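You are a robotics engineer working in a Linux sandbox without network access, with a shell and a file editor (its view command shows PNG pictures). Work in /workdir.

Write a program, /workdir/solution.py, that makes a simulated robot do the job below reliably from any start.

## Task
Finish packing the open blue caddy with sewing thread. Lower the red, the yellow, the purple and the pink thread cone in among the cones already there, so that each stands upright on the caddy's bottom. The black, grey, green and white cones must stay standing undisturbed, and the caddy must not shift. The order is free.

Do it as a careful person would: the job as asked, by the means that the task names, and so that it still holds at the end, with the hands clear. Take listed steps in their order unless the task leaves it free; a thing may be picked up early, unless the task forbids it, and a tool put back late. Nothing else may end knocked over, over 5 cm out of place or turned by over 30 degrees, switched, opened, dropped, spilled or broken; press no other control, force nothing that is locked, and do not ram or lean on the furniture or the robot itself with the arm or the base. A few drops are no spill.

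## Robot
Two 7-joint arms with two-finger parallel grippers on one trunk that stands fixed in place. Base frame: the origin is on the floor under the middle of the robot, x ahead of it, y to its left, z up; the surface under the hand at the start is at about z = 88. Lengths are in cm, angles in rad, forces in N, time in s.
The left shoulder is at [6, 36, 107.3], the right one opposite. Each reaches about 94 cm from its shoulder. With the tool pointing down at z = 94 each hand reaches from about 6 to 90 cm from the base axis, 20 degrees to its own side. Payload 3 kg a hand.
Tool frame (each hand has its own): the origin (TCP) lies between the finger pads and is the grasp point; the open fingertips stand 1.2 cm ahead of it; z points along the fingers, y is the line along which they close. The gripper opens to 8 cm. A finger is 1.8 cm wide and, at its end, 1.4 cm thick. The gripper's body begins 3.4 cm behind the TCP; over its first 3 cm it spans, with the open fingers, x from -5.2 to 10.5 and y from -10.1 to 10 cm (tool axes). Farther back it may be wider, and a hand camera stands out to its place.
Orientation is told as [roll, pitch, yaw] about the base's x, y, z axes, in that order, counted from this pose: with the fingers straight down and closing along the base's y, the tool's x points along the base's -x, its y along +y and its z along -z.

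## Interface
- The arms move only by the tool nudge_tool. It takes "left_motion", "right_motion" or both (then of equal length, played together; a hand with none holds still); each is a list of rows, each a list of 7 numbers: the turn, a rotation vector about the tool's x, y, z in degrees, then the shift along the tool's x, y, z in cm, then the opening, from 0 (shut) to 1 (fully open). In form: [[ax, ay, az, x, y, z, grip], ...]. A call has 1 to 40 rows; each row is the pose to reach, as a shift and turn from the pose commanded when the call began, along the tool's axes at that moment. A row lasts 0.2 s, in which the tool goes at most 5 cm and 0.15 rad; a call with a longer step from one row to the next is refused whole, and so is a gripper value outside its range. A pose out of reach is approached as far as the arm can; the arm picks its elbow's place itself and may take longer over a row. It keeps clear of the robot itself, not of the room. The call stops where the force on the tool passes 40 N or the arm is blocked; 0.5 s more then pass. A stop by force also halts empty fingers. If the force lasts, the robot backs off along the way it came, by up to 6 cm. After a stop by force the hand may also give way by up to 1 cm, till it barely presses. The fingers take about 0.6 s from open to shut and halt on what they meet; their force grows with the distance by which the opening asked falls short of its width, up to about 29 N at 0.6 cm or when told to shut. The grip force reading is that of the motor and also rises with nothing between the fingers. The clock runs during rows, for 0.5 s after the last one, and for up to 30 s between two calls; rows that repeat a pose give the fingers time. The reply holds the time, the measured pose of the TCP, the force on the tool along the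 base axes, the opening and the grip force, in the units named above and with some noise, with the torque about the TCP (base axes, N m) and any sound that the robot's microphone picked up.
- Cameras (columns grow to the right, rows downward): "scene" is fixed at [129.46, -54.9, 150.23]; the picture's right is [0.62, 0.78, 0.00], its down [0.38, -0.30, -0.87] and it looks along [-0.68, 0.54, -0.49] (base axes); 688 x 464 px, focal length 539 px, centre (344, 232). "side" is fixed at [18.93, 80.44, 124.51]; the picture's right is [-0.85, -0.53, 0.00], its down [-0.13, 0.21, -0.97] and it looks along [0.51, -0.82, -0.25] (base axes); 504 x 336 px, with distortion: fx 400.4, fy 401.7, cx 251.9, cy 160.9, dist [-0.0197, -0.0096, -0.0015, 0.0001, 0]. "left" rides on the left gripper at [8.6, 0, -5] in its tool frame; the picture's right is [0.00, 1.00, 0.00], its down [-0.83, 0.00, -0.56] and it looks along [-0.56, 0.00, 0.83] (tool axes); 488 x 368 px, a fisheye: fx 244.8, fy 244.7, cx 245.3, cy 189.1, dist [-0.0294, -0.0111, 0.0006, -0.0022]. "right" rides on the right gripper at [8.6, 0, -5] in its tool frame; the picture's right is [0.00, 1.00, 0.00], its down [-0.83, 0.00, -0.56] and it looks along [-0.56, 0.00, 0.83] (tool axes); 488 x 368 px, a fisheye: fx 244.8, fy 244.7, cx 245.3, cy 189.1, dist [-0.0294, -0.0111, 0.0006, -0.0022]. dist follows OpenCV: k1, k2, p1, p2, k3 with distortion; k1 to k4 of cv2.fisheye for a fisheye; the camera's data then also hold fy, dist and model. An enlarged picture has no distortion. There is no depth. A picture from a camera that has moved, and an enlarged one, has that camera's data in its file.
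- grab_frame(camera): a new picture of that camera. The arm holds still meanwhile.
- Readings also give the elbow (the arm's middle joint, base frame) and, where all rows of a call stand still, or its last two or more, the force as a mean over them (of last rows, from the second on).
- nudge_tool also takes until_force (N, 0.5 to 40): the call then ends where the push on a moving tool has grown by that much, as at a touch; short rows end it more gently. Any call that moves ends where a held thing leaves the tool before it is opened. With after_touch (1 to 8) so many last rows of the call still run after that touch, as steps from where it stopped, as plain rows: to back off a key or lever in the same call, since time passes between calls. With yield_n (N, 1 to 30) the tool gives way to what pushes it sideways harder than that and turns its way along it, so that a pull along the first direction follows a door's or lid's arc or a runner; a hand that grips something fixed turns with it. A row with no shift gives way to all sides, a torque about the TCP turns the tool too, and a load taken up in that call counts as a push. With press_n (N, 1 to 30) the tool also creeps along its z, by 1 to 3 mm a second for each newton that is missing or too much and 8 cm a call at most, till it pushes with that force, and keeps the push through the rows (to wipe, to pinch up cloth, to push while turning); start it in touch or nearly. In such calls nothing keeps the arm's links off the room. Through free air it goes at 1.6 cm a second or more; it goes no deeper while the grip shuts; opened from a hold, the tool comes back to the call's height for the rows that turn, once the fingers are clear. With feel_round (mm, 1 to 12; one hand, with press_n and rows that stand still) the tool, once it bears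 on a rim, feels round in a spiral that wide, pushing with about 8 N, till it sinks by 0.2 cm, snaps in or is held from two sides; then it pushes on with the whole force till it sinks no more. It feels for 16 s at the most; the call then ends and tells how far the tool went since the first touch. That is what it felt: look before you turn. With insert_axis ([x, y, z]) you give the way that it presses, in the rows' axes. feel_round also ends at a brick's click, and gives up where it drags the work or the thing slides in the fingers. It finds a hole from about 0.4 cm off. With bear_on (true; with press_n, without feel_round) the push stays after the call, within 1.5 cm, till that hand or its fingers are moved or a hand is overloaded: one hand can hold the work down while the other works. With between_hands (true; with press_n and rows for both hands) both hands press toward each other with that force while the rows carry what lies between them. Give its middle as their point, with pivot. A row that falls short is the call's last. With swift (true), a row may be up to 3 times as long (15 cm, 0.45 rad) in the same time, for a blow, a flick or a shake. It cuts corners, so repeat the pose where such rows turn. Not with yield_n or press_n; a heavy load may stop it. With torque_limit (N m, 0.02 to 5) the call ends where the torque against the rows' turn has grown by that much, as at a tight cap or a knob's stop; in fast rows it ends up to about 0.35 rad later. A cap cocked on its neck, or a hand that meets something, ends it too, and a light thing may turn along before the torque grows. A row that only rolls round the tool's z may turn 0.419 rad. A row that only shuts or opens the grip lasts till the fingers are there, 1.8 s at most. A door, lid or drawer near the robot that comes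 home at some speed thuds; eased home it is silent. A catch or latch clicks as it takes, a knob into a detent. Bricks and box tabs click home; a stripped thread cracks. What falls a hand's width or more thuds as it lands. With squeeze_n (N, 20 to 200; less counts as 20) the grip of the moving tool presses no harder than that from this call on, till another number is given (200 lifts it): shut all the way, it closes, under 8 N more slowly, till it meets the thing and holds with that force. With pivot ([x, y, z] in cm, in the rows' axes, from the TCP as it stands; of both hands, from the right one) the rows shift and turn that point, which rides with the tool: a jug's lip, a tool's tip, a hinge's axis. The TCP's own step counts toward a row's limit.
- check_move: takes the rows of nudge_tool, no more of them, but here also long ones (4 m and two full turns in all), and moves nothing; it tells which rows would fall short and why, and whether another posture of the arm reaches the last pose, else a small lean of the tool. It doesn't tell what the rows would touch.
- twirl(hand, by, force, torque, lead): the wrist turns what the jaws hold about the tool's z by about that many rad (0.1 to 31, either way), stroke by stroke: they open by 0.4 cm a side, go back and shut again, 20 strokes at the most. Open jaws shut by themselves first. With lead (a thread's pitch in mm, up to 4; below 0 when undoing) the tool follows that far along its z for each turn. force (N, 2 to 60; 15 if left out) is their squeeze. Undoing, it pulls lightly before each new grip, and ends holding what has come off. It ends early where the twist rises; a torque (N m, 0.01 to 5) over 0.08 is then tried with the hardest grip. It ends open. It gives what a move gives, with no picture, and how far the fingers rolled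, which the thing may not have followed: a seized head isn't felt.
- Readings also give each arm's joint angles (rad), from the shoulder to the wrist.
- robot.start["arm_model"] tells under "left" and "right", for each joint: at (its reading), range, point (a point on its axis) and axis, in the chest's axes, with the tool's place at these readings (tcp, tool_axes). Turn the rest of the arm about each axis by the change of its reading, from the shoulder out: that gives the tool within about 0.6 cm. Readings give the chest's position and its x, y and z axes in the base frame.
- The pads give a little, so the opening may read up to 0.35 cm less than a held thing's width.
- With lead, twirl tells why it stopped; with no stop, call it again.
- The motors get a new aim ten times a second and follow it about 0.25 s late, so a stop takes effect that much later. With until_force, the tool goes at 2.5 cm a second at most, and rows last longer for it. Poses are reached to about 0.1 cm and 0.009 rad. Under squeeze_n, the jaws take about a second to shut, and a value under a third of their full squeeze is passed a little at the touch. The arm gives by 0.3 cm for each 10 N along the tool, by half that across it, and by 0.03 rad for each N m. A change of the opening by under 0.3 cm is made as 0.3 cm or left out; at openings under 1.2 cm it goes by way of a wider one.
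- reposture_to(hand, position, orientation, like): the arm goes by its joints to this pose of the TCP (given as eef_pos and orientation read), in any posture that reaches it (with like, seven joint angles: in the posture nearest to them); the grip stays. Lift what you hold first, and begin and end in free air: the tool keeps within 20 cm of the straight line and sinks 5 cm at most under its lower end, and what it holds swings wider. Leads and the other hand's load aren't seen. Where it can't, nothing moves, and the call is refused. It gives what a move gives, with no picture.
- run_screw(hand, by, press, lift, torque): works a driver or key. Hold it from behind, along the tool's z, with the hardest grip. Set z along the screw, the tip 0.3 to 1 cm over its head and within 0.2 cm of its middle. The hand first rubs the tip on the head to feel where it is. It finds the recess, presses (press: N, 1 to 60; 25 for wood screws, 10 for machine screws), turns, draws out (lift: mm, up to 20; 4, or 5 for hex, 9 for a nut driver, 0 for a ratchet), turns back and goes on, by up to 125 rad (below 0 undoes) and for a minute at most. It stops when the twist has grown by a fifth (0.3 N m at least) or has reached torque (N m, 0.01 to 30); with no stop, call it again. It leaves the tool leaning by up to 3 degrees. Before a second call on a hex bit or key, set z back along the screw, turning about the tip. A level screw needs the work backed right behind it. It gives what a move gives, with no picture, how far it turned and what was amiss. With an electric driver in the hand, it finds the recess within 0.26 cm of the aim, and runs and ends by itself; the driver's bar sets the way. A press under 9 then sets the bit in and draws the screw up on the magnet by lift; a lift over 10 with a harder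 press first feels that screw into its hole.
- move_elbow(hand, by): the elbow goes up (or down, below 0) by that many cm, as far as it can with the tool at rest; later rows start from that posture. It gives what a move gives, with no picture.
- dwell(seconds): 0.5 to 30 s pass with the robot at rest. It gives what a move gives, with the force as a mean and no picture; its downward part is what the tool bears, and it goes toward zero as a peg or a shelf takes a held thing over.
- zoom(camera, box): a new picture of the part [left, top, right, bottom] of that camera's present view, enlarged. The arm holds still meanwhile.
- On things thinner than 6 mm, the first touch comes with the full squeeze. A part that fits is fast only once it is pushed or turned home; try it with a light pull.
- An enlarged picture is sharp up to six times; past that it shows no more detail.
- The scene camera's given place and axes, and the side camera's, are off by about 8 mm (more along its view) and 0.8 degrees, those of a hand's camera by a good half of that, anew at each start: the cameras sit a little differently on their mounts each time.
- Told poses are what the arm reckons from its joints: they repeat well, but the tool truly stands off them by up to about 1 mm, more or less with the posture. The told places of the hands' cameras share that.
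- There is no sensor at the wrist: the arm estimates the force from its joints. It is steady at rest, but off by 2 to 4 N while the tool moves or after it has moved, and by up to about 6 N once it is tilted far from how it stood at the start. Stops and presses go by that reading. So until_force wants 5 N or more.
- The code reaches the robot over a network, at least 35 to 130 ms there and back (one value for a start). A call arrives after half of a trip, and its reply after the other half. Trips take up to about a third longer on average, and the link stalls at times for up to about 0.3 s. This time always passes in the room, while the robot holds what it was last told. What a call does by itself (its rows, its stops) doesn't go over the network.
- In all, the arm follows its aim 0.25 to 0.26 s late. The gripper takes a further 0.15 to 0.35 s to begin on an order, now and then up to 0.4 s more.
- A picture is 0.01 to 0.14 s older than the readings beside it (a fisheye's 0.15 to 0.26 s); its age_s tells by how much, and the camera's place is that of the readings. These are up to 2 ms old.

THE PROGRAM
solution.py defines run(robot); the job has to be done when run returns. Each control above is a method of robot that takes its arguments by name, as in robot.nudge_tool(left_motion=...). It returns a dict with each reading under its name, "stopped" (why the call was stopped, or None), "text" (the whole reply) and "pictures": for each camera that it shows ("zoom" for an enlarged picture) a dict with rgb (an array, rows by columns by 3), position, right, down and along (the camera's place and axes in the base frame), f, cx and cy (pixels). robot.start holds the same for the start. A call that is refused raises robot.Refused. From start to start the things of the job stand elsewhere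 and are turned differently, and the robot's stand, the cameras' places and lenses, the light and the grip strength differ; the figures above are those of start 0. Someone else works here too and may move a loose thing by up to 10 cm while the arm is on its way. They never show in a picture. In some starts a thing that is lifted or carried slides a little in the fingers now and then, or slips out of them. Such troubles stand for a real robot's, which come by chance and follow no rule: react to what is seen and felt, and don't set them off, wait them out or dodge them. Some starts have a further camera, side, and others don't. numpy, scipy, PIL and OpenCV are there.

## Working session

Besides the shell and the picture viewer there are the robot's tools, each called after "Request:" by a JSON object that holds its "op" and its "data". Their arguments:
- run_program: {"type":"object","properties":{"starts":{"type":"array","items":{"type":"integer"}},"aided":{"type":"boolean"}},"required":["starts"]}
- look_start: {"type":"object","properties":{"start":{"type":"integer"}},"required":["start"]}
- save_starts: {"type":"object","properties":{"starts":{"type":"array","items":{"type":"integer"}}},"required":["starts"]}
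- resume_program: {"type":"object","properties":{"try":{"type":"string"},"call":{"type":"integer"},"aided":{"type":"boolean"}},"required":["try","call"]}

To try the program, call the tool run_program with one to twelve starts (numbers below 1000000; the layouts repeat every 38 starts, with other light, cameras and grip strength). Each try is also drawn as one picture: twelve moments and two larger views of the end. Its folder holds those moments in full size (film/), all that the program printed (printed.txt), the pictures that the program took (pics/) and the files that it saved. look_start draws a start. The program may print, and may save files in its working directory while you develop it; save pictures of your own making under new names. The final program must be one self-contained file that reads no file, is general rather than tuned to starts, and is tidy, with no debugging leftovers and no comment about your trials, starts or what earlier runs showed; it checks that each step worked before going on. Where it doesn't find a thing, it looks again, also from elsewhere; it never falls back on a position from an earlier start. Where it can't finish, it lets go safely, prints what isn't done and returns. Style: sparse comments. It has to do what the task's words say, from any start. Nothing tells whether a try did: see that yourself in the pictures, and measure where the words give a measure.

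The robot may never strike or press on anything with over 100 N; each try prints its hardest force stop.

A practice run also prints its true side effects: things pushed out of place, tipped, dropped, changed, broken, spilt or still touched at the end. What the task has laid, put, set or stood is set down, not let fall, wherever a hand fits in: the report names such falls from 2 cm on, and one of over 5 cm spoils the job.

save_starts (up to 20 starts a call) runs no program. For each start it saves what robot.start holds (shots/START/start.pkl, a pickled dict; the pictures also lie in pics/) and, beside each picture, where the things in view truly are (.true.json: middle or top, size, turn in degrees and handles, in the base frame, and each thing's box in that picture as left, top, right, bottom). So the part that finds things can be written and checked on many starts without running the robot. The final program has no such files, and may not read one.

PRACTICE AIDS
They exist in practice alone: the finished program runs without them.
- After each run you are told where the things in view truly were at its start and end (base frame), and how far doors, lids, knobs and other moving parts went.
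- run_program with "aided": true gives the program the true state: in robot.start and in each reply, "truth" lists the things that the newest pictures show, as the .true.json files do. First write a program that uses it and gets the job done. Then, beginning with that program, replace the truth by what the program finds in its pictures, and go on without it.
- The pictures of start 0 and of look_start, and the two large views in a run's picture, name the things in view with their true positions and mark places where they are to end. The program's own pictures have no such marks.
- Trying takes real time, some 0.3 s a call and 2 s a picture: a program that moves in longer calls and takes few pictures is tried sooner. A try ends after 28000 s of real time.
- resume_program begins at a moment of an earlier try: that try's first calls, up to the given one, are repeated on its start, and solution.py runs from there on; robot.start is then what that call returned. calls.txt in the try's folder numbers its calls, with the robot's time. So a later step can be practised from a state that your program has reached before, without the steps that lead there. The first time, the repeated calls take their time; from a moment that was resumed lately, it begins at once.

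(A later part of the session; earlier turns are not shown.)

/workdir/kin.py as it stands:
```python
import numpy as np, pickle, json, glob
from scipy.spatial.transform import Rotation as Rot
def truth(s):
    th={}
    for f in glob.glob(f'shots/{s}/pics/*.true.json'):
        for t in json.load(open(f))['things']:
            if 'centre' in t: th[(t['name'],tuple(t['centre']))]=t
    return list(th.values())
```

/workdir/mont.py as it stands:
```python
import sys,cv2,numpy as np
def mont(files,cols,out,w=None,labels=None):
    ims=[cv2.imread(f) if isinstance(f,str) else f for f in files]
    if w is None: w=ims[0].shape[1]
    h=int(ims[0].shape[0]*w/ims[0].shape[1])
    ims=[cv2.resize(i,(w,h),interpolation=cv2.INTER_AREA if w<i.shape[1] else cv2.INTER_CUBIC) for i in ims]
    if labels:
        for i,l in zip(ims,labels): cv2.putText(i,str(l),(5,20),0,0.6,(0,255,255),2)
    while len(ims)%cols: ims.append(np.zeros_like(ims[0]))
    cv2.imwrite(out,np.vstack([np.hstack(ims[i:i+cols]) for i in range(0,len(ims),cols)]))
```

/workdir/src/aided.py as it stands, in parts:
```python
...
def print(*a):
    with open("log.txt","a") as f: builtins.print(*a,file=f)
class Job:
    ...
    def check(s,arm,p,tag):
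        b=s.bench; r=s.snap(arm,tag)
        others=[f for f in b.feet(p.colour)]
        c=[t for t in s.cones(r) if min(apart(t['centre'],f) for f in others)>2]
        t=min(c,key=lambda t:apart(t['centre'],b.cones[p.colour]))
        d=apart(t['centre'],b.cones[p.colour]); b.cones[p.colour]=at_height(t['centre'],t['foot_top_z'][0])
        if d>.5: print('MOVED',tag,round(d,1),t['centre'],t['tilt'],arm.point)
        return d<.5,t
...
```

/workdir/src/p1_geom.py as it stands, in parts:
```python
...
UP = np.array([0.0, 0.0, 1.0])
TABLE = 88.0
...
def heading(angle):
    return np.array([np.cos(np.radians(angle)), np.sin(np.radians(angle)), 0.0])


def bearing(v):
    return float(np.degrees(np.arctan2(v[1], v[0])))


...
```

Request:
{"op": "run_program", "data": {"starts": [28,13,27,11], "aided": true}}

```text
start 28: the program ran to its end; ended at 230 s after 108 calls; force stops 0; side effects: none; picture: runs/007_start28/film.png
truly, at the start (base frame, cm): thread cone middle [74.8, 26.0, 93.7], turned -44.0 degrees; room caddy top [81.8, 3.0, 88.3], turned -90.0 degrees; thread cone middle [85.9, 30.6, 93.7], turned -84.0 degrees; thread cone middle [86.3, -24.4, 93.7], turned -130.0 degrees; thread cone middle [98.3, -39.1, 93.7], turned 178.0 degrees; thread cone middle [88.3, 13.5, 94.1], turned 180.0 degrees; thread cone middle [88.3, -7.5, 94.1], turned 180.0 degrees; thread cone middle [75.3, 13.5, 94.1], turned 180.0 degrees; thread cone middle [75.3, -7.5, 94.1], turned 180.0 degrees; film sleeve middle [75.0, 50.0, 88.0], its own corners [[85.0, 63.0, 88.0], [65.0, 63.0, 88.0], [65.0, 37.0, 88.0], [85.0, 37.0, 88.0]], 100% lying open; laundry list pad middle [68.0, -43.0, 88.4], turned -86.0 degrees; room caddy middle [81.8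, 3.0, 93.0], turned -90.0 degrees; bag sealer timer dial middle [96.8, 35.0, 91.2], turned to -80.0 degrees (shut -80.0, open 80.0); bag sealer arm middle [102.0, 45.7, 103.9], turned to -0.0 degrees (shut 0.0, open 18.0)
truly, at the end (base frame, cm): thread cone middle [81.8, 8.9, 94.1], turned -11.0 degrees; room caddy top [81.8, 3.0, 88.3], turned -90.0 degrees; thread cone middle [87.5, 3.1, 94.1], turned -72.0 degrees; thread cone middle [81.8, -2.7, 94.1], turned -145.0 degrees; thread cone middle [75.9, 3.1, 94.1], turned 179.0 degrees; thread cone middle [88.3, 13.5, 94.1], turned 180.0 degrees; thread cone middle [88.3, -7.5, 94.1], turned 180.0 degrees; thread cone middle [75.3, 13.5, 94.1], turned 180.0 degrees; thread cone middle [75.3, -7.5, 94.1], turned 180.0 degrees; laundry list pad middle [68.0, -43.0, 88.4], turned -86.0 degrees; film sleeve middle [75.0, 50.0, 88.0], its own corners [[85.0, 63.0, 88.0], [65.0, 63.0, 88.0], [65.0, 37.0, 88.0], [85.0, 37.0, 88.0]], 100% lying open
truly, parts that move: bag sealer timer dial turns from -80 (shut) to 80 (open) degrees: -80 at the start, -80 to -80 on the way, -80 at the end; bag sealer arm turns from 0 (shut) to 18 (open) degrees: -0 at the start, -0 to -0 on the way, -0 at the end; ticket printer power switch turns from 0 (shut) to 24 (open) degrees: -0 at the start, -0 to -0 on the way, -0 at the end; ticket printer print key slides from 0 (shut) to 3 (open) mm: -0 at the start, -0 to -0 on the way, -0 at the end; ticket printer lid turns from 0 (shut) to 95 (open) degrees: -0 at the start, -0 to -0 on the way, -0 at the end

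start 13: the program ran to its end; ended at 228 s after 105 calls; force stops 0; side effects: none; picture: runs/007_start13/film.png
truly, at the start (base frame, cm): thread cone middle [65.7, 38.1, 93.7], turned 74.0 degrees; room caddy top [80.0, -8.9, 88.3], turned -90.0 degrees; thread cone middle [95.5, 30.3, 93.7], turned 20.0 degrees; thread cone middle [59.9, -20.7, 93.7], turned -58.0 degrees; thread cone middle [82.8, -35.3, 93.7], turned 36.0 degrees; thread cone middle [86.5, 1.6, 94.1], turned 180.0 degrees; thread cone middle [86.5, -19.4, 94.1], turned 180.0 degrees; thread cone middle [73.5, 1.6, 94.1], turned 180.0 degrees; thread cone middle [73.5, -19.4, 94.1], turned 180.0 degrees; room caddy middle [80.0, -8.9, 93.0], turned -90.0 degrees; laundry list pad middle [73.0, -48.0, 88.4], turned -86.0 degrees
truly, at the end (base frame, cm): thread cone middle [79.9, -3.3, 94.1], turned 74.0 degrees; room caddy top [80.0, -8.9, 88.3], turned -90.0 degrees; thread cone middle [74.2, -9.2, 94.1], turned -10.0 degrees; thread cone middle [85.8, -9.0, 94.1], turned -36.0 degrees; thread cone middle [80.0, -14.7, 94.1], turned 127.0 degrees; thread cone middle [86.5, 1.6, 94.1], turned 180.0 degrees; thread cone middle [86.5, -19.4, 94.1], turned 180.0 degrees; thread cone middle [73.5, 1.6, 94.1], turned 180.0 degrees; thread cone middle [73.5, -19.4, 94.1], turned 180.0 degrees; laundry list pad middle [73.0, -48.0, 88.4], turned -86.0 degrees; film sleeve middle [80.0, 45.0, 88.0], its own corners [[90.0, 58.0, 88.0], [70.0, 58.0, 88.0], [70.0, 32.0, 88.0], [90.0, 32.0, 88.0]], 100% lying open
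truly, parts that move: tickets drawer slides from 0 (shut) to 390 (open) mm: 0 at the start, 0 to 0 on the way, 0 at the end; bag sealer arm turns from 0 (shut) to 18 (open) degrees: -0 at the start, -0 to -0 on the way, -0 at the end; bag sealer timer dial turns from -80 (shut) to 80 (open) degrees: -80 at the start, -80 to -80 on the way, -80 at the end; ticket printer power switch turns from 0 (shut) to 24 (open) degrees: -0 at the start, -0 to -0 on the way, -0 at the end; ticket printer print key slides from 0 (shut) to 3 (open) mm: -0 at the start, -0 to -0 on the way, -0 at the end

start 27: the program ran to its end; ended at 231 s after 108 calls; force stops 0; side effects: none; picture: runs/007_start27/film.png
truly, at the start (base frame, cm): thread cone middle [94.2, 32.7, 93.7], turned -117.0 degrees; room caddy top [83.0, -2.0, 88.3], turned -90.0 degrees; thread cone middle [84.0, 21.1, 93.7], turned -92.0 degrees; thread cone middle [59.2, -20.7, 93.7], turned 58.0 degrees; thread cone middle [83.3, -32.8, 93.7], turned -64.0 degrees; thread cone middle [89.5, 8.5, 94.1], turned 180.0 degrees; thread cone middle [89.5, -12.5, 94.1], turned 180.0 degrees; thread cone middle [76.5, 8.5, 94.1], turned 180.0 degrees; thread cone middle [76.5, -12.5, 94.1], turned 180.0 degrees; laundry list pad middle [73.0, -48.0, 88.4], turned -86.0 degrees; room caddy middle [83.0, -2.0, 93.0], turned -90.0 degrees
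truly, at the end (base frame, cm): thread cone middle [77.2, -1.9, 94.1], turned -143.0 degrees; room caddy top [83.0, -2.0, 88.3], turned -90.0 degrees; thread cone middle [83.0, 3.8, 94.1], turned -64.0 degrees; thread cone middle [88.5, -2.2, 94.1], turned 44.0 degrees; thread cone middle [82.9, -7.7, 94.1], turned -56.0 degrees; thread cone middle [89.5, 8.5, 94.1], turned 180.0 degrees; thread cone middle [89.5, -12.5, 94.1], turned 180.0 degrees; thread cone middle [76.5, 8.5, 94.1], turned 180.0 degrees; thread cone middle [76.5, -12.5, 94.1], turned 180.0 degrees; laundry list pad middle [73.0, -48.0, 88.4], turned -86.0 degrees; film sleeve middle [80.0, 45.0, 88.0], its own corners [[90.0, 58.0, 88.0], [70.0, 58.0, 88.0], [70.0, 32.0, 88.0], [90.0, 32.0, 88.0]], 100% lying open
truly, parts that move: bag sealer timer dial turns from -80 (shut) to 80 (open) degrees: -80 at the start, -80 to -80 on the way, -80 at the end; tickets drawer slides from 0 (shut) to 390 (open) mm: 0 at the start, 0 to 0 on the way, 0 at the end; bag sealer arm turns from 0 (shut) to 18 (open) degrees: -0 at the start, -0 to -0 on the way, -0 at the end; ticket printer power switch turns from 0 (shut) to 24 (open) degrees: -0 at the start, -0 to -0 on the way, -0 at the end; ticket printer print key slides from 0 (shut) to 3 (open) mm: -0 at the start, -0 to -0 on the way, -0 at the end

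start 11: the program ran to its end; ended at 218 s after 105 calls; force stops 0; side effects: none; picture: runs/007_start11/film.png
truly, at the start (base frame, cm): thread cone middle [67.0, 21.2, 93.7], turned 96.0 degrees; room caddy top [78.8, -7.0, 88.3], turned -90.0 degrees; thread cone middle [86.2, 16.2, 93.7], turned -2.0 degrees; thread cone middle [56.1, -11.8, 93.7], turned -153.0 degrees; thread cone middle [70.8, -33.3, 93.7], turned -175.0 degrees; thread cone middle [85.3, 3.5, 94.1], turned 180.0 degrees; thread cone middle [85.3, -17.5, 94.1], turned 180.0 degrees; thread cone middle [72.3, 3.5, 94.1], turned 180.0 degrees; thread cone middle [72.3, -17.5, 94.1], turned 180.0 degrees; film sleeve middle [75.0, 40.0, 88.0], its own corners [[85.0, 53.0, 88.0], [65.0, 53.0, 88.0], [65.0, 27.0, 88.0], [85.0, 27.0, 88.0]], 100% lying open; room caddy middle [78.8, -7.0, 93.0], turned -90.0 degrees; bag sealer arm middle [102.0, 35.7, 103.9], turned to -0.0 degrees (shut 0.0, open 18.0); bag sealer timer dial middle [96.8, 25.0, 91.2], turned to -80.0 degrees (shut -80.0, open 80.0); laundry list pad middle [68.0, -53.0, 88.4], turned -86.0 degrees
truly, at the end (base frame, cm): thread cone middle [78.8, -0.8, 94.1], turned 94.0 degrees; room caddy top [78.8, -7.0, 88.3], turned -90.0 degrees; thread cone middle [73.1, -6.7, 94.1], turned -20.0 degrees; thread cone middle [84.6, -6.9, 94.1], turned -139.0 degrees; thread cone middle [78.7, -12.5, 94.1], turned -83.0 degrees; thread cone middle [85.3, 3.5, 94.1], turned 180.0 degrees; thread cone middle [85.3, -17.5, 94.1], turned 180.0 degrees; thread cone middle [72.3, 3.5, 94.1], turned 180.0 degrees; thread cone middle [72.3, -17.5, 94.1], turned 180.0 degrees; film sleeve middle [75.0,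 40.0, 88.0], its own corners [[85.0, 53.0, 88.0], [65.0, 53.0, 88.0], [65.0, 27.0, 88.0], [85.0, 27.0, 88.0]], 100% lying open; laundry list pad middle [68.0, -53.0, 88.4], turned -86.0 degrees
truly, parts that move: bag sealer arm turns from 0 (shut) to 18 (open) degrees: -0 at the start, -0 to -0 on the way, -0 at the end; bag sealer timer dial turns from -80 (shut) to 80 (open) degrees: -80 at the start, -80 to -80 on the way, -80 at the end; tickets drawer slides from 0 (shut) to 390 (open) mm: 0 at the start, 0 to 0 on the way, 0 at the end
```

```bash
cd /workdir && for s in 28 13 27 11; do echo == $s; grep -h -E "MOVED|LOST|FALL|NOPLAN|off goal|left the" runs/007_start$s/log.txt | cut -c1-220; grep -E "shut|down" runs/007_start$s/log.txt | sed -E 's/.* (shut|down) .* (l-?[0-9]+) (op[0-9.]+) rel(\[.*\]) cone.*(tilt[0-9]+).*/\1 \2 \3 \4 \5/' | paste - - ; done
```

```text
== 28
   off goal [-0.06 -0.03]
   off goal [ 0.01 -0.02]
   off goal [0.05 0.16]
   off goal [-0.1  0. ]
shut l30 op4.99 [-0.04 -0.01 -3.31] tilt0	down l30 op4.99 [ 0.    0.   -3.34] tilt0
shut l-15 op4.91 [ 0.04 -0.04 -3.25] tilt0	down l-15 op4.91 [-0.02  0.03 -3.24] tilt0
shut l5 op4.21 [ 0.26  0.22 -3.3 ] tilt1	down l5 op4.21 [ 0.04  0.31 -3.27] tilt1
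shut l50 op4.84 [-0.02 -0.05 -3.98] tilt0	down l51 op4.84 [-0.01 -0.02 -3.94] tilt0
== 13
   off goal [-0.05 -0.1 ]
   off goal [-0.1  -0.05]
   off goal [ 0.08 -0.19]
   off goal [-0.04  0.01]
shut l15 op4.98 [-0.03  0.   -3.29] tilt0	down l15 op4.98 [-0.05 -0.03 -3.31] tilt0
shut l-20 op4.9 [-0.06  0.03 -3.33] tilt0	down l-20 op4.9 [-0.11 -0.02 -3.31] tilt0
shut l35 op4.94 [ 0.12 -0.02 -3.86] tilt0	down l35 op4.94 [ 0.03 -0.13 -3.83] tilt0
shut l0 op4.86 [-0.02  0.   -3.38] tilt0	down l0 op4.86 [-0.06 -0.06 -3.38] tilt0
== 27
   off goal [-0.11  0.05]
   off goal [0.03 0.09]
   off goal [0.01 0.14]
   off goal [ 0.04 -0.  ]
shut l45 op4.9 [-0.01  0.07 -3.35] tilt0	down l45 op4.9 [-0.05  0.03 -3.28] tilt0
shut l-15 op4.97 [-0.03  0.05 -3.3 ] tilt0	down l-15 op4.97 [ 0.01  0.08 -3.29] tilt0
shut l10 op5.0 [ 0.1   0.1  -3.31] tilt0	down l10 op5.0 [-0.03  0.09 -3.3 ] tilt0
shut l30 op4.92 [ 0.02  0.07 -3.27] tilt0	down l30 op4.9 [-0.01  0.   -3.27] tilt0
== 11
   off goal [-0.05  0.11]
   off goal [0.13 0.49]
   off goal [ 0.07 -0.03]
   off goal [-0.08  0.12]
shut l15 op4.9 [-0.05  0.02 -3.32] tilt0	down l15 op4.9 [-0.05  0.05 -3.32] tilt0
shut l10 op4.76 [ 0.1   0.1  -3.38] tilt1	down l10 op4.7 [ 0.06  0.18 -3.49] tilt3
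shut l10 op4.98 [ 0.01 -0.08 -3.23] tilt0	down l10 op4.98 [ 0.03 -0.01 -3.26] tilt0
shut l0 op4.9 [ 0.    0.05 -3.34] tilt0	down l0 op4.79 [-0.04  0.09 -3.92] tilt0
```

```bash
cd /workdir && ls runs/007_start28 | tr '\n' ' '; sed -n 19,28p runs/007_start28/log.txt | cut -c1-200; cat > /tmp/m.py <<'E'
import pickle,glob,sys,cv2
sys.path.insert(0,'/workdir')
from mont import mont
fs=[f for n in (12,18,23,24,25,26) for f in glob.glob(f'runs/007_start28/{n:03d}*.pkl')]+[f for n in (17,18,19) for f in glob.glob(f'runs/007_start11/{n:03d}*.pkl')]
D=[pickle.load(open(f,'rb')) for f in fs]
mont([d['pic']['rgb'][...,::-1].copy() for d in D],3,'v/m.png',560,[f[9:] for f in fs])
E
python3 /tmp/m.py
```

```text
001_survey.pkl 002_survey.pkl 003_calib.pkl 004_calib.pkl 005_calib.pkl 006_calib.pkl 007_calib.pkl 008_calib.pkl 009_above.pkl 010_near.pkl 011_around.pkl 012_shut.pkl 013_held.pkl 014_packed.pkl 015_above.pkl 016_near.pkl 017_around.pkl 018_shut.pkl 019_held.pkl 020_packed.pkl 021_above.pkl 022_near.pkl 023_around.pkl 024_shut.pkl 025_held.pkl 026_packed.pkl 027_above.pkl 028_near.pkl 029_around.pkl 030_shut.pkl 031_held.pkl 032_packed.pkl calls.txt film film.png log.txt pics printed.txt solution.py   117.4 low      tcp[81.74 -2.68 99.5 ] y174 l-15 op4.91 rel[ 0.06 -0.02 -3.3 ] cone[81.8, -2.7, 96.2] tilt1 q4 0.89 q6 1.115 
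  120.5 down     tcp[81.82 -2.73 97.44] y174 l-15 op4.91 rel[-0.02  0.03 -3.24] cone[81.8, -2.7, 94.2] tilt0 q4 0.916 q6 1.075 stopped in row 13 (right hand): the force on the tool changed by as much 
  121.7 open     tcp[81.77 -2.69 97.44] y174 l-15 op5.72 rel[ 0.03 -0.01 -3.34] cone[81.8, -2.7, 94.1] tilt0 q4 0.918 q6 1.075 
   off goal [ 0.01 -0.02]
Plan(score=np.float64(0.763303919637604), hand='left', colour='B', goal=array([81.75,  8.74, 88.4 ]), lean=5, depth=2.4, pick_yaw=-38.26996158698116, place_yaw=-4.7917106621809396)
  140.4 above    tcp[ 74.75  25.96 112.48] y-38 l5 op7.98 rel[  0.05   0.04 -18.78] cone[74.8, 26.0, 93.7] tilt0 q4 1.401 q6 1.267 
  142.8 near     tcp[ 74.78  26.02 102.35] y-38 l5 op7.98 rel[ 0.02 -0.02 -8.65] cone[74.8, 26.0, 93.7] tilt0 q4 1.587 q6 1.031 
  145.8 around   tcp[74.75 26.   97.08] y-38 l5 op7.98 rel[ 0.05  0.   -3.38] cone[74.8, 26.0, 93.7] tilt0 q4 1.644 q6 0.922 
  147.4 shut     tcp[74.74 25.98 97.1 ] y-38 l5 op4.21 rel[ 0.26  0.22 -3.3 ] cone[75.0, 26.2, 93.8] tilt1 q4 1.644 q6 0.922 
  150.7 lifted   tcp[ 74.78  26.   111.48] y-38 l5 op4.21 rel[ 0.22  0.2  -3.28] cone[75.0, 26.2, 108.2] tilt2 q4 1.426 q6 1.241 
```

View /workdir/v/m.png

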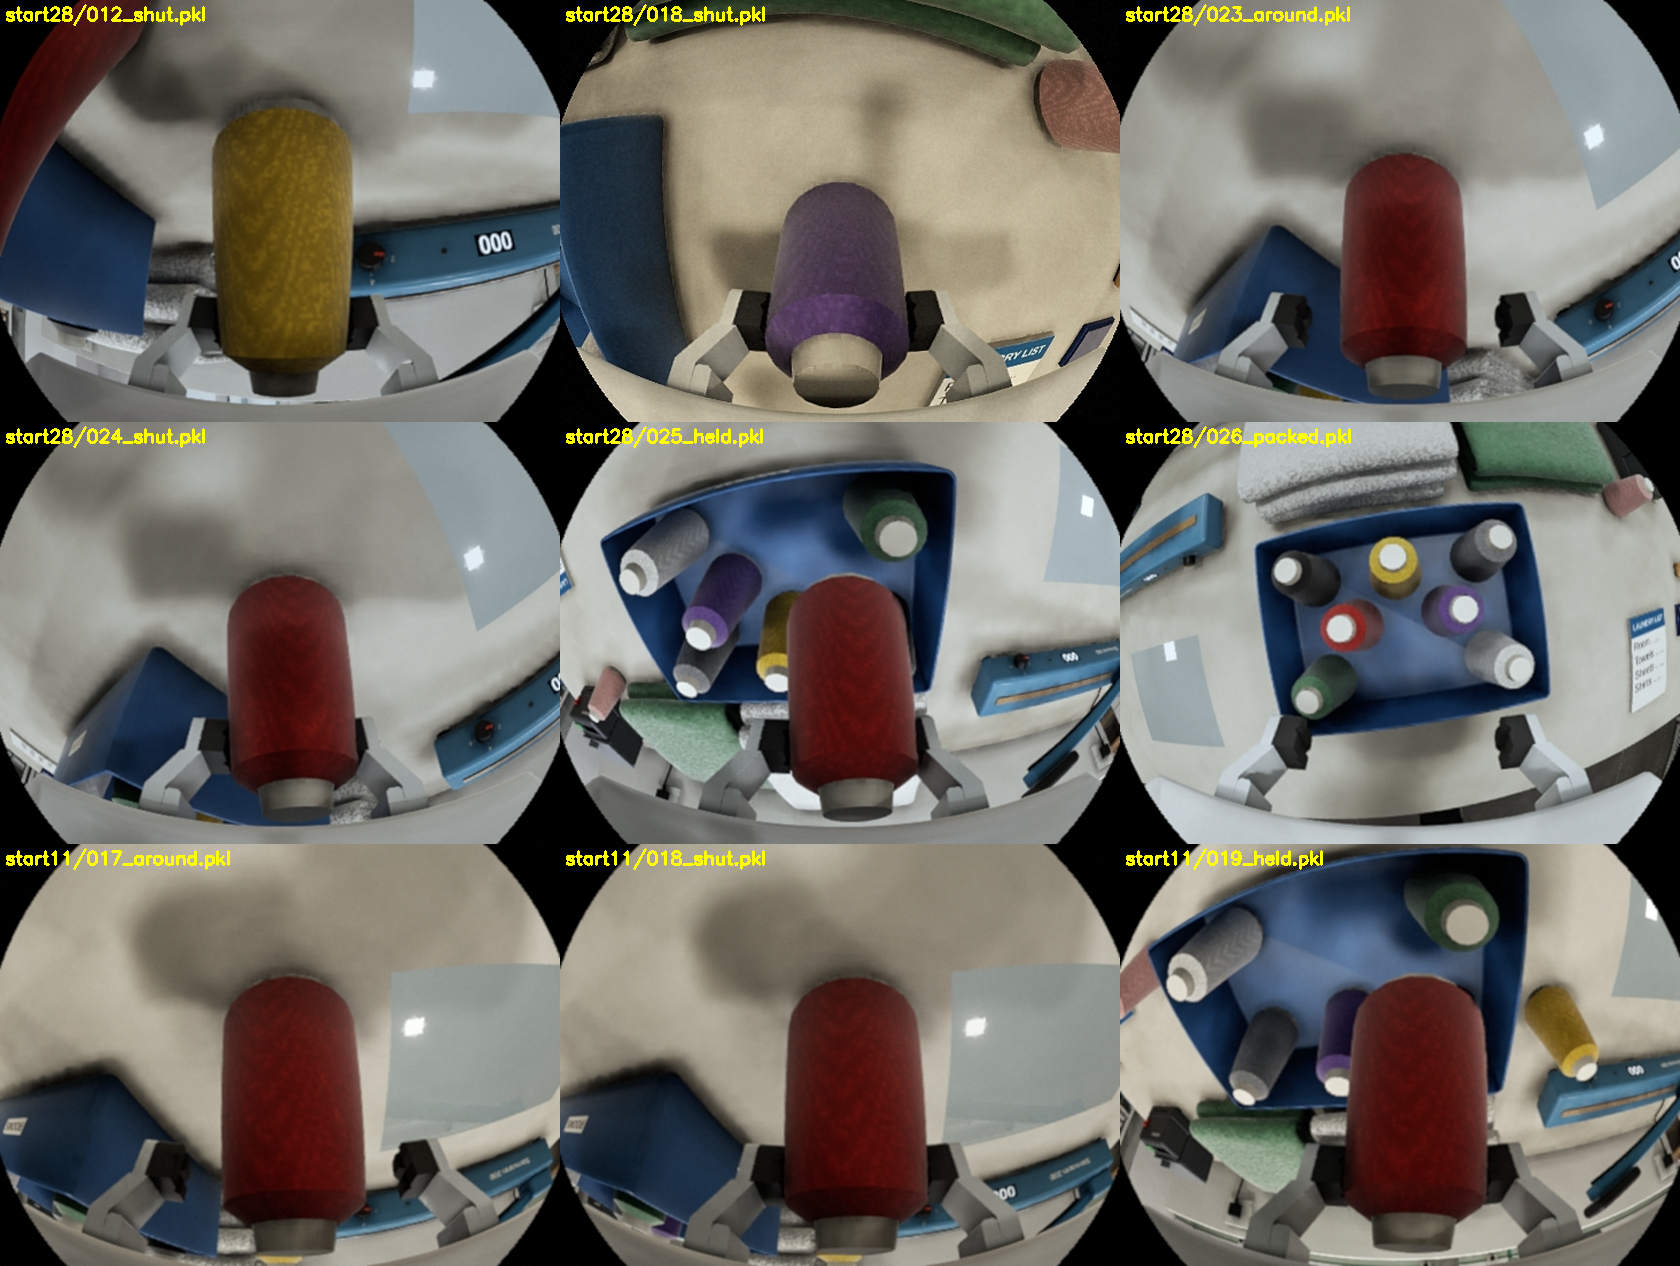

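```bash
cd /workdir && cat > src/p2_vision.py <<'E'


# ---------------------------------------------------------------- vision

class View:
    """One picture with its camera; mount corrects the camera's told place (shift, then turn, in its own axes)."""

    def __init__(self, picture, mount=np.zeros(6)):
        self.picture = picture
        self.rgb = np.asarray(picture["rgb"], np.float32)
        self.told_axes = np.column_stack([picture[name] for name in ("right", "down", "along")])
        self.focal = np.array([picture["f"], picture.get("fy", picture["f"])])
        self.middle = np.array([picture["cx"], picture["cy"]])
        self.dist = np.r_[picture.get("dist", []), np.zeros(5)][:5]
        self.fisheye = picture.get("model") == "fisheye"
        self.remount(mount)
        self.balance()

    def remount(self, mount):
        self.position = self.picture["position"] + self.told_axes @ mount[:3]
        self.axes = self.told_axes @ Rotation.from_rotvec(mount[3:], degrees=True).as_matrix()

    def project(self, points):
        local = (points - self.position) @ self.axes
        flat, depth = local[..., :2], local[..., 2:]
        if self.fisheye:
            radius = np.linalg.norm(flat, axis=-1, keepdims=True) + 1e-9
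            angle = np.minimum(np.arctan2(radius, depth), 1.5)
            flat = flat / radius * angle * np.polyval([*self.dist[3::-1], 1], angle ** 2)
        else:
            flat = flat / np.maximum(depth, 1.0)
            flat = flat * np.polyval([*self.dist[1::-1], 1], np.minimum((flat ** 2).sum(-1, keepdims=True), 1))
        return self.middle + self.focal * flat

    def sample(self, image, pixels):
        """Bilinear look-up at an array of pixel rows; NaN outside the picture."""
        return cv2.remap(image, pixels.astype(np.float32), None, cv2.INTER_LINEAR,
                         borderMode=cv2.BORDER_CONSTANT, borderValue=(np.nan,) * 4)

    def balance(self):
        """Hue and saturation, with the counter taken as neutral."""
        counter = np.stack([*np.meshgrid(np.arange(45, 100, 0.7), np.arange(-65, 65, 0.7), [TABLE])], -1)[:, :, 0]
        seen = self.sample(self.rgb, self.project(counter)).reshape(-1, 3)
        seen = seen[(seen.min(1) > 0.6 * seen.max(1)) & (seen.min(1) > 60)]
        white = np.median(seen / seen.mean(1, keepdims=True), axis=0) if len(seen) > 50 else np.ones(3)
        self.white = white
        smooth = cv2.GaussianBlur(self.rgb, (0, 0), 0.8) / white.astype(np.float32)
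        self.hue, self.saturation, self.value = cv2.split(cv2.cvtColor(smooth, cv2.COLOR_RGB2HSV))
E
cat > cstat.py <<'E'
exec(open('src/p1_geom.py').read()); exec(open('src/p2_vision.py').read())
import pickle,glob,json
from kin import truth
import collections
def items():
    for s in range(40):
        st=pickle.load(open(f'shots/{s}/start.pkl','rb'))
        for cam,p in st['pictures'].items(): yield s,cam,p,truth(s)
    for f in sorted(glob.glob('runs/*/*.pkl')):
        d=pickle.load(open(f,'rb'))
        if isinstance(d,dict) and 'tag' in d: yield f,d['tag'],d['pic'],d['truth']
if __name__=='__main__':
    import matplotlib; 
E
python3 -c "import matplotlib" ; cat > /tmp/c.py <<'E'
import sys; sys.path.insert(0,'/workdir')
from cstat import *
S=collections.defaultdict(list); W=[]
img=np.full((1000,1440,3),255,np.uint8)
for s,cam,p,T in items():
    v=View(p); W.append(v.white)
    for t in T:
        if t['name']!='thread cone' or t['tilt']>4: continue
        foot=np.array(t['centre'])-5.75*UP
        if abs(t['foot_top_z'][0]-88.4)<.1: continue
        to=bearing(v.position-foot)
        P=np.array([[foot+z*UP+(3.4-.116*z)*heading(to+a) for a in np.arange(-50,51,10)] for z in np.arange(3,9.1,.5)])
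        px=v.project(P); H,Sa,V=[v.sample(i,px) for i in (v.hue,v.saturation,v.value)]
        if np.isnan(H).any(): continue
        px=np.round(px).astype(int); H,Sa,V=[i[px[...,1],px[...,0]].ravel() for i in (v.hue,v.saturation,v.value)]
        H=(H+180)%360-180; h,sa=np.median(H),np.median(Sa)
        if np.std(H)>8 or np.median(V)<15: continue
        c='yellow' if 25<h<70 and sa>.4 else 'purple' if -120<h<-60 else ('red' if foot[1]>0 else 'pink') if abs(h)<25 and sa>.15 else None
        if c in('red','pink') and foot[2]>90: c='red' if sa>.6 else 'pink'
        if c: S[c].append(np.c_[H,Sa,V])
        if c:
            col=dict(red=(0,0,255),yellow=(0,180,200),purple=(200,0,120),pink=(200,160,255))[c]
            for a,b in zip(H[::5],Sa[::5]): cv2.circle(img,(int((a+180)*4),int(1000-b*1000)),1,col,-1)
for a in range(-180,180,30): cv2.line(img,((a+180)*4,0),((a+180)*4,1000),(200,200,200)); cv2.putText(img,str(a),((a+180)*4,990),0,.5,(0,0,0))
for b in range(10): cv2.line(img,(0,b*100),(1440,b*100),(200,200,200))
cv2.imwrite('v/m.png',img)
np.set_printoptions(precision=2,suppress=True)
print(np.percentile(W,[0,5,50,95,100],axis=0))
for c,l in S.items(): print(c,len(l)); print(np.percentile(np.vstack(l),[.2,2,50,98,99.8],axis=0).T); print(' medians',np.percentile([np.median(x,0) for x in l],[0,2,98,100],axis=0).T.tolist())
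E
python3 /tmp/c.py
```

```text
[[0.93 0.99 0.84]
 [0.98 0.99 0.88]
 [1.05 1.01 0.94]
 [1.09 1.03 1.  ]
 [1.15 1.04 1.04]]
purple 149
[[-112.82 -104.35  -96.13  -84.76  -74.05]
 [   0.05    0.17    0.41    0.6     0.7 ]
 [  27.9    41.92   75.86  124.1   168.6 ]]
 medians [[-104.44244384765625, -102.524296875, -86.81833862304688, -84.25857543945312], [0.20925039052963257, 0.21901710212230682, 0.5603291010856627, 0.6575025320053101], [33.3160514831543, 45.23659164428711, 105.72824951171872, 124.01802062988281]]
pink 148
[[-15.26  -7.07   3.25  11.16  24.39]
 [  0.03   0.12   0.25   0.71   0.91]
 [ 59.18  77.46 127.94 186.93 202.24]]
 medians [[-6.3052978515625, -4.8307421875, 9.02134246826172, 12.285797119140625], [0.19316518306732178, 0.2045264422893524, 0.7118039631843569, 0.8868389129638672], [69.9296646118164, 88.45741348266601, 178.80405517578126, 195.63999938964844]]
yellow 185
[[ 35.77  39.53  42.59  46.99  50.35]
 [  0.03   0.24   0.72   0.84   0.88]
 [ 57.1   82.32 131.09 190.34 223.46]]
 medians [[39.59315490722656, 40.51069946289063, 46.483565673828124, 48.53901672363281], [0.4005790948867798, 0.5414296078681946, 0.8077204608917236, 0.8376851081848145], [83.02816009521484, 93.28465789794922, 183.9028283691406, 221.55247497558594]]
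red 159
[[ -9.72  -2.69   1.74   5.46  13.83]
 [  0.05   0.24   0.68   0.9    0.93]
 [ 49.12  58.78  90.04 144.22 188.84]]
 medians [[-2.584228515625, -1.00345703125, 4.785243530273441, 5.4697113037109375], [0.32856789231300354, 0.3696444821357727, 0.8813424682617188, 0.9136306643486023], [55.58050537109375, 62.284611206054684, 131.8004949951172, 145.08636474609375]]Traceback (most recent call last):
  File "<string>", line 1, in <module>
    import matplotlib
ModuleNotFoundError: No module named 'matplotlib'
```

View /workdir/v/m.png

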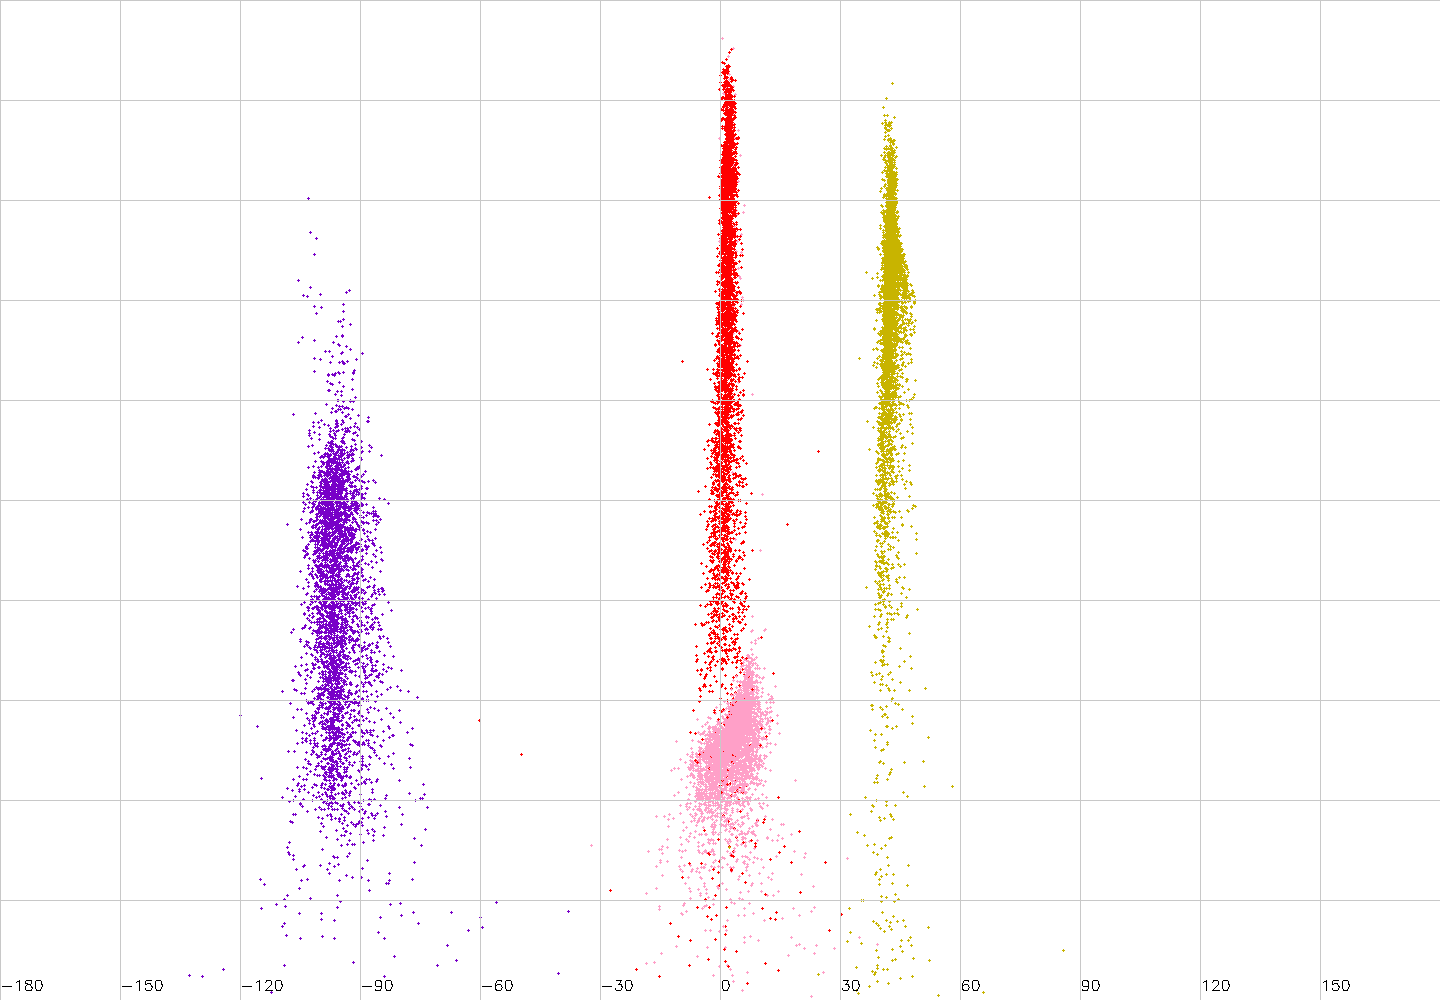

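```bash
cd /workdir && cat > /tmp/r.py <<'E'
import sys; sys.path.insert(0,'/workdir')
from cstat import *
from mont import mont
ims=[]
for run in ('006_start2','007_start28','007_start13','007_start11'):
  for n in (3,4,5,7,8,32):
    f=sorted(glob.glob(f'runs/{run}/{n:03d}*.pkl'))[0]; d=pickle.load(open(f,'rb')); v=View(d['pic'])
    c=[t for t in d['truth'] if t['name']=='room caddy' and 'top' in t][0]['top']
    G=np.stack([*np.meshgrid(c[0]+np.arange(-13,13,.08),c[1]+np.arange(-17,17,.08),[99.9])],-1)[:,:,0]
    ims.append(np.nan_to_num(v.sample(v.rgb,v.project(G)))[...,::-1].astype(np.uint8))
mont(ims,6,'v/m.png')
E
python3 /tmp/r.py
```

```text
(no output)
```

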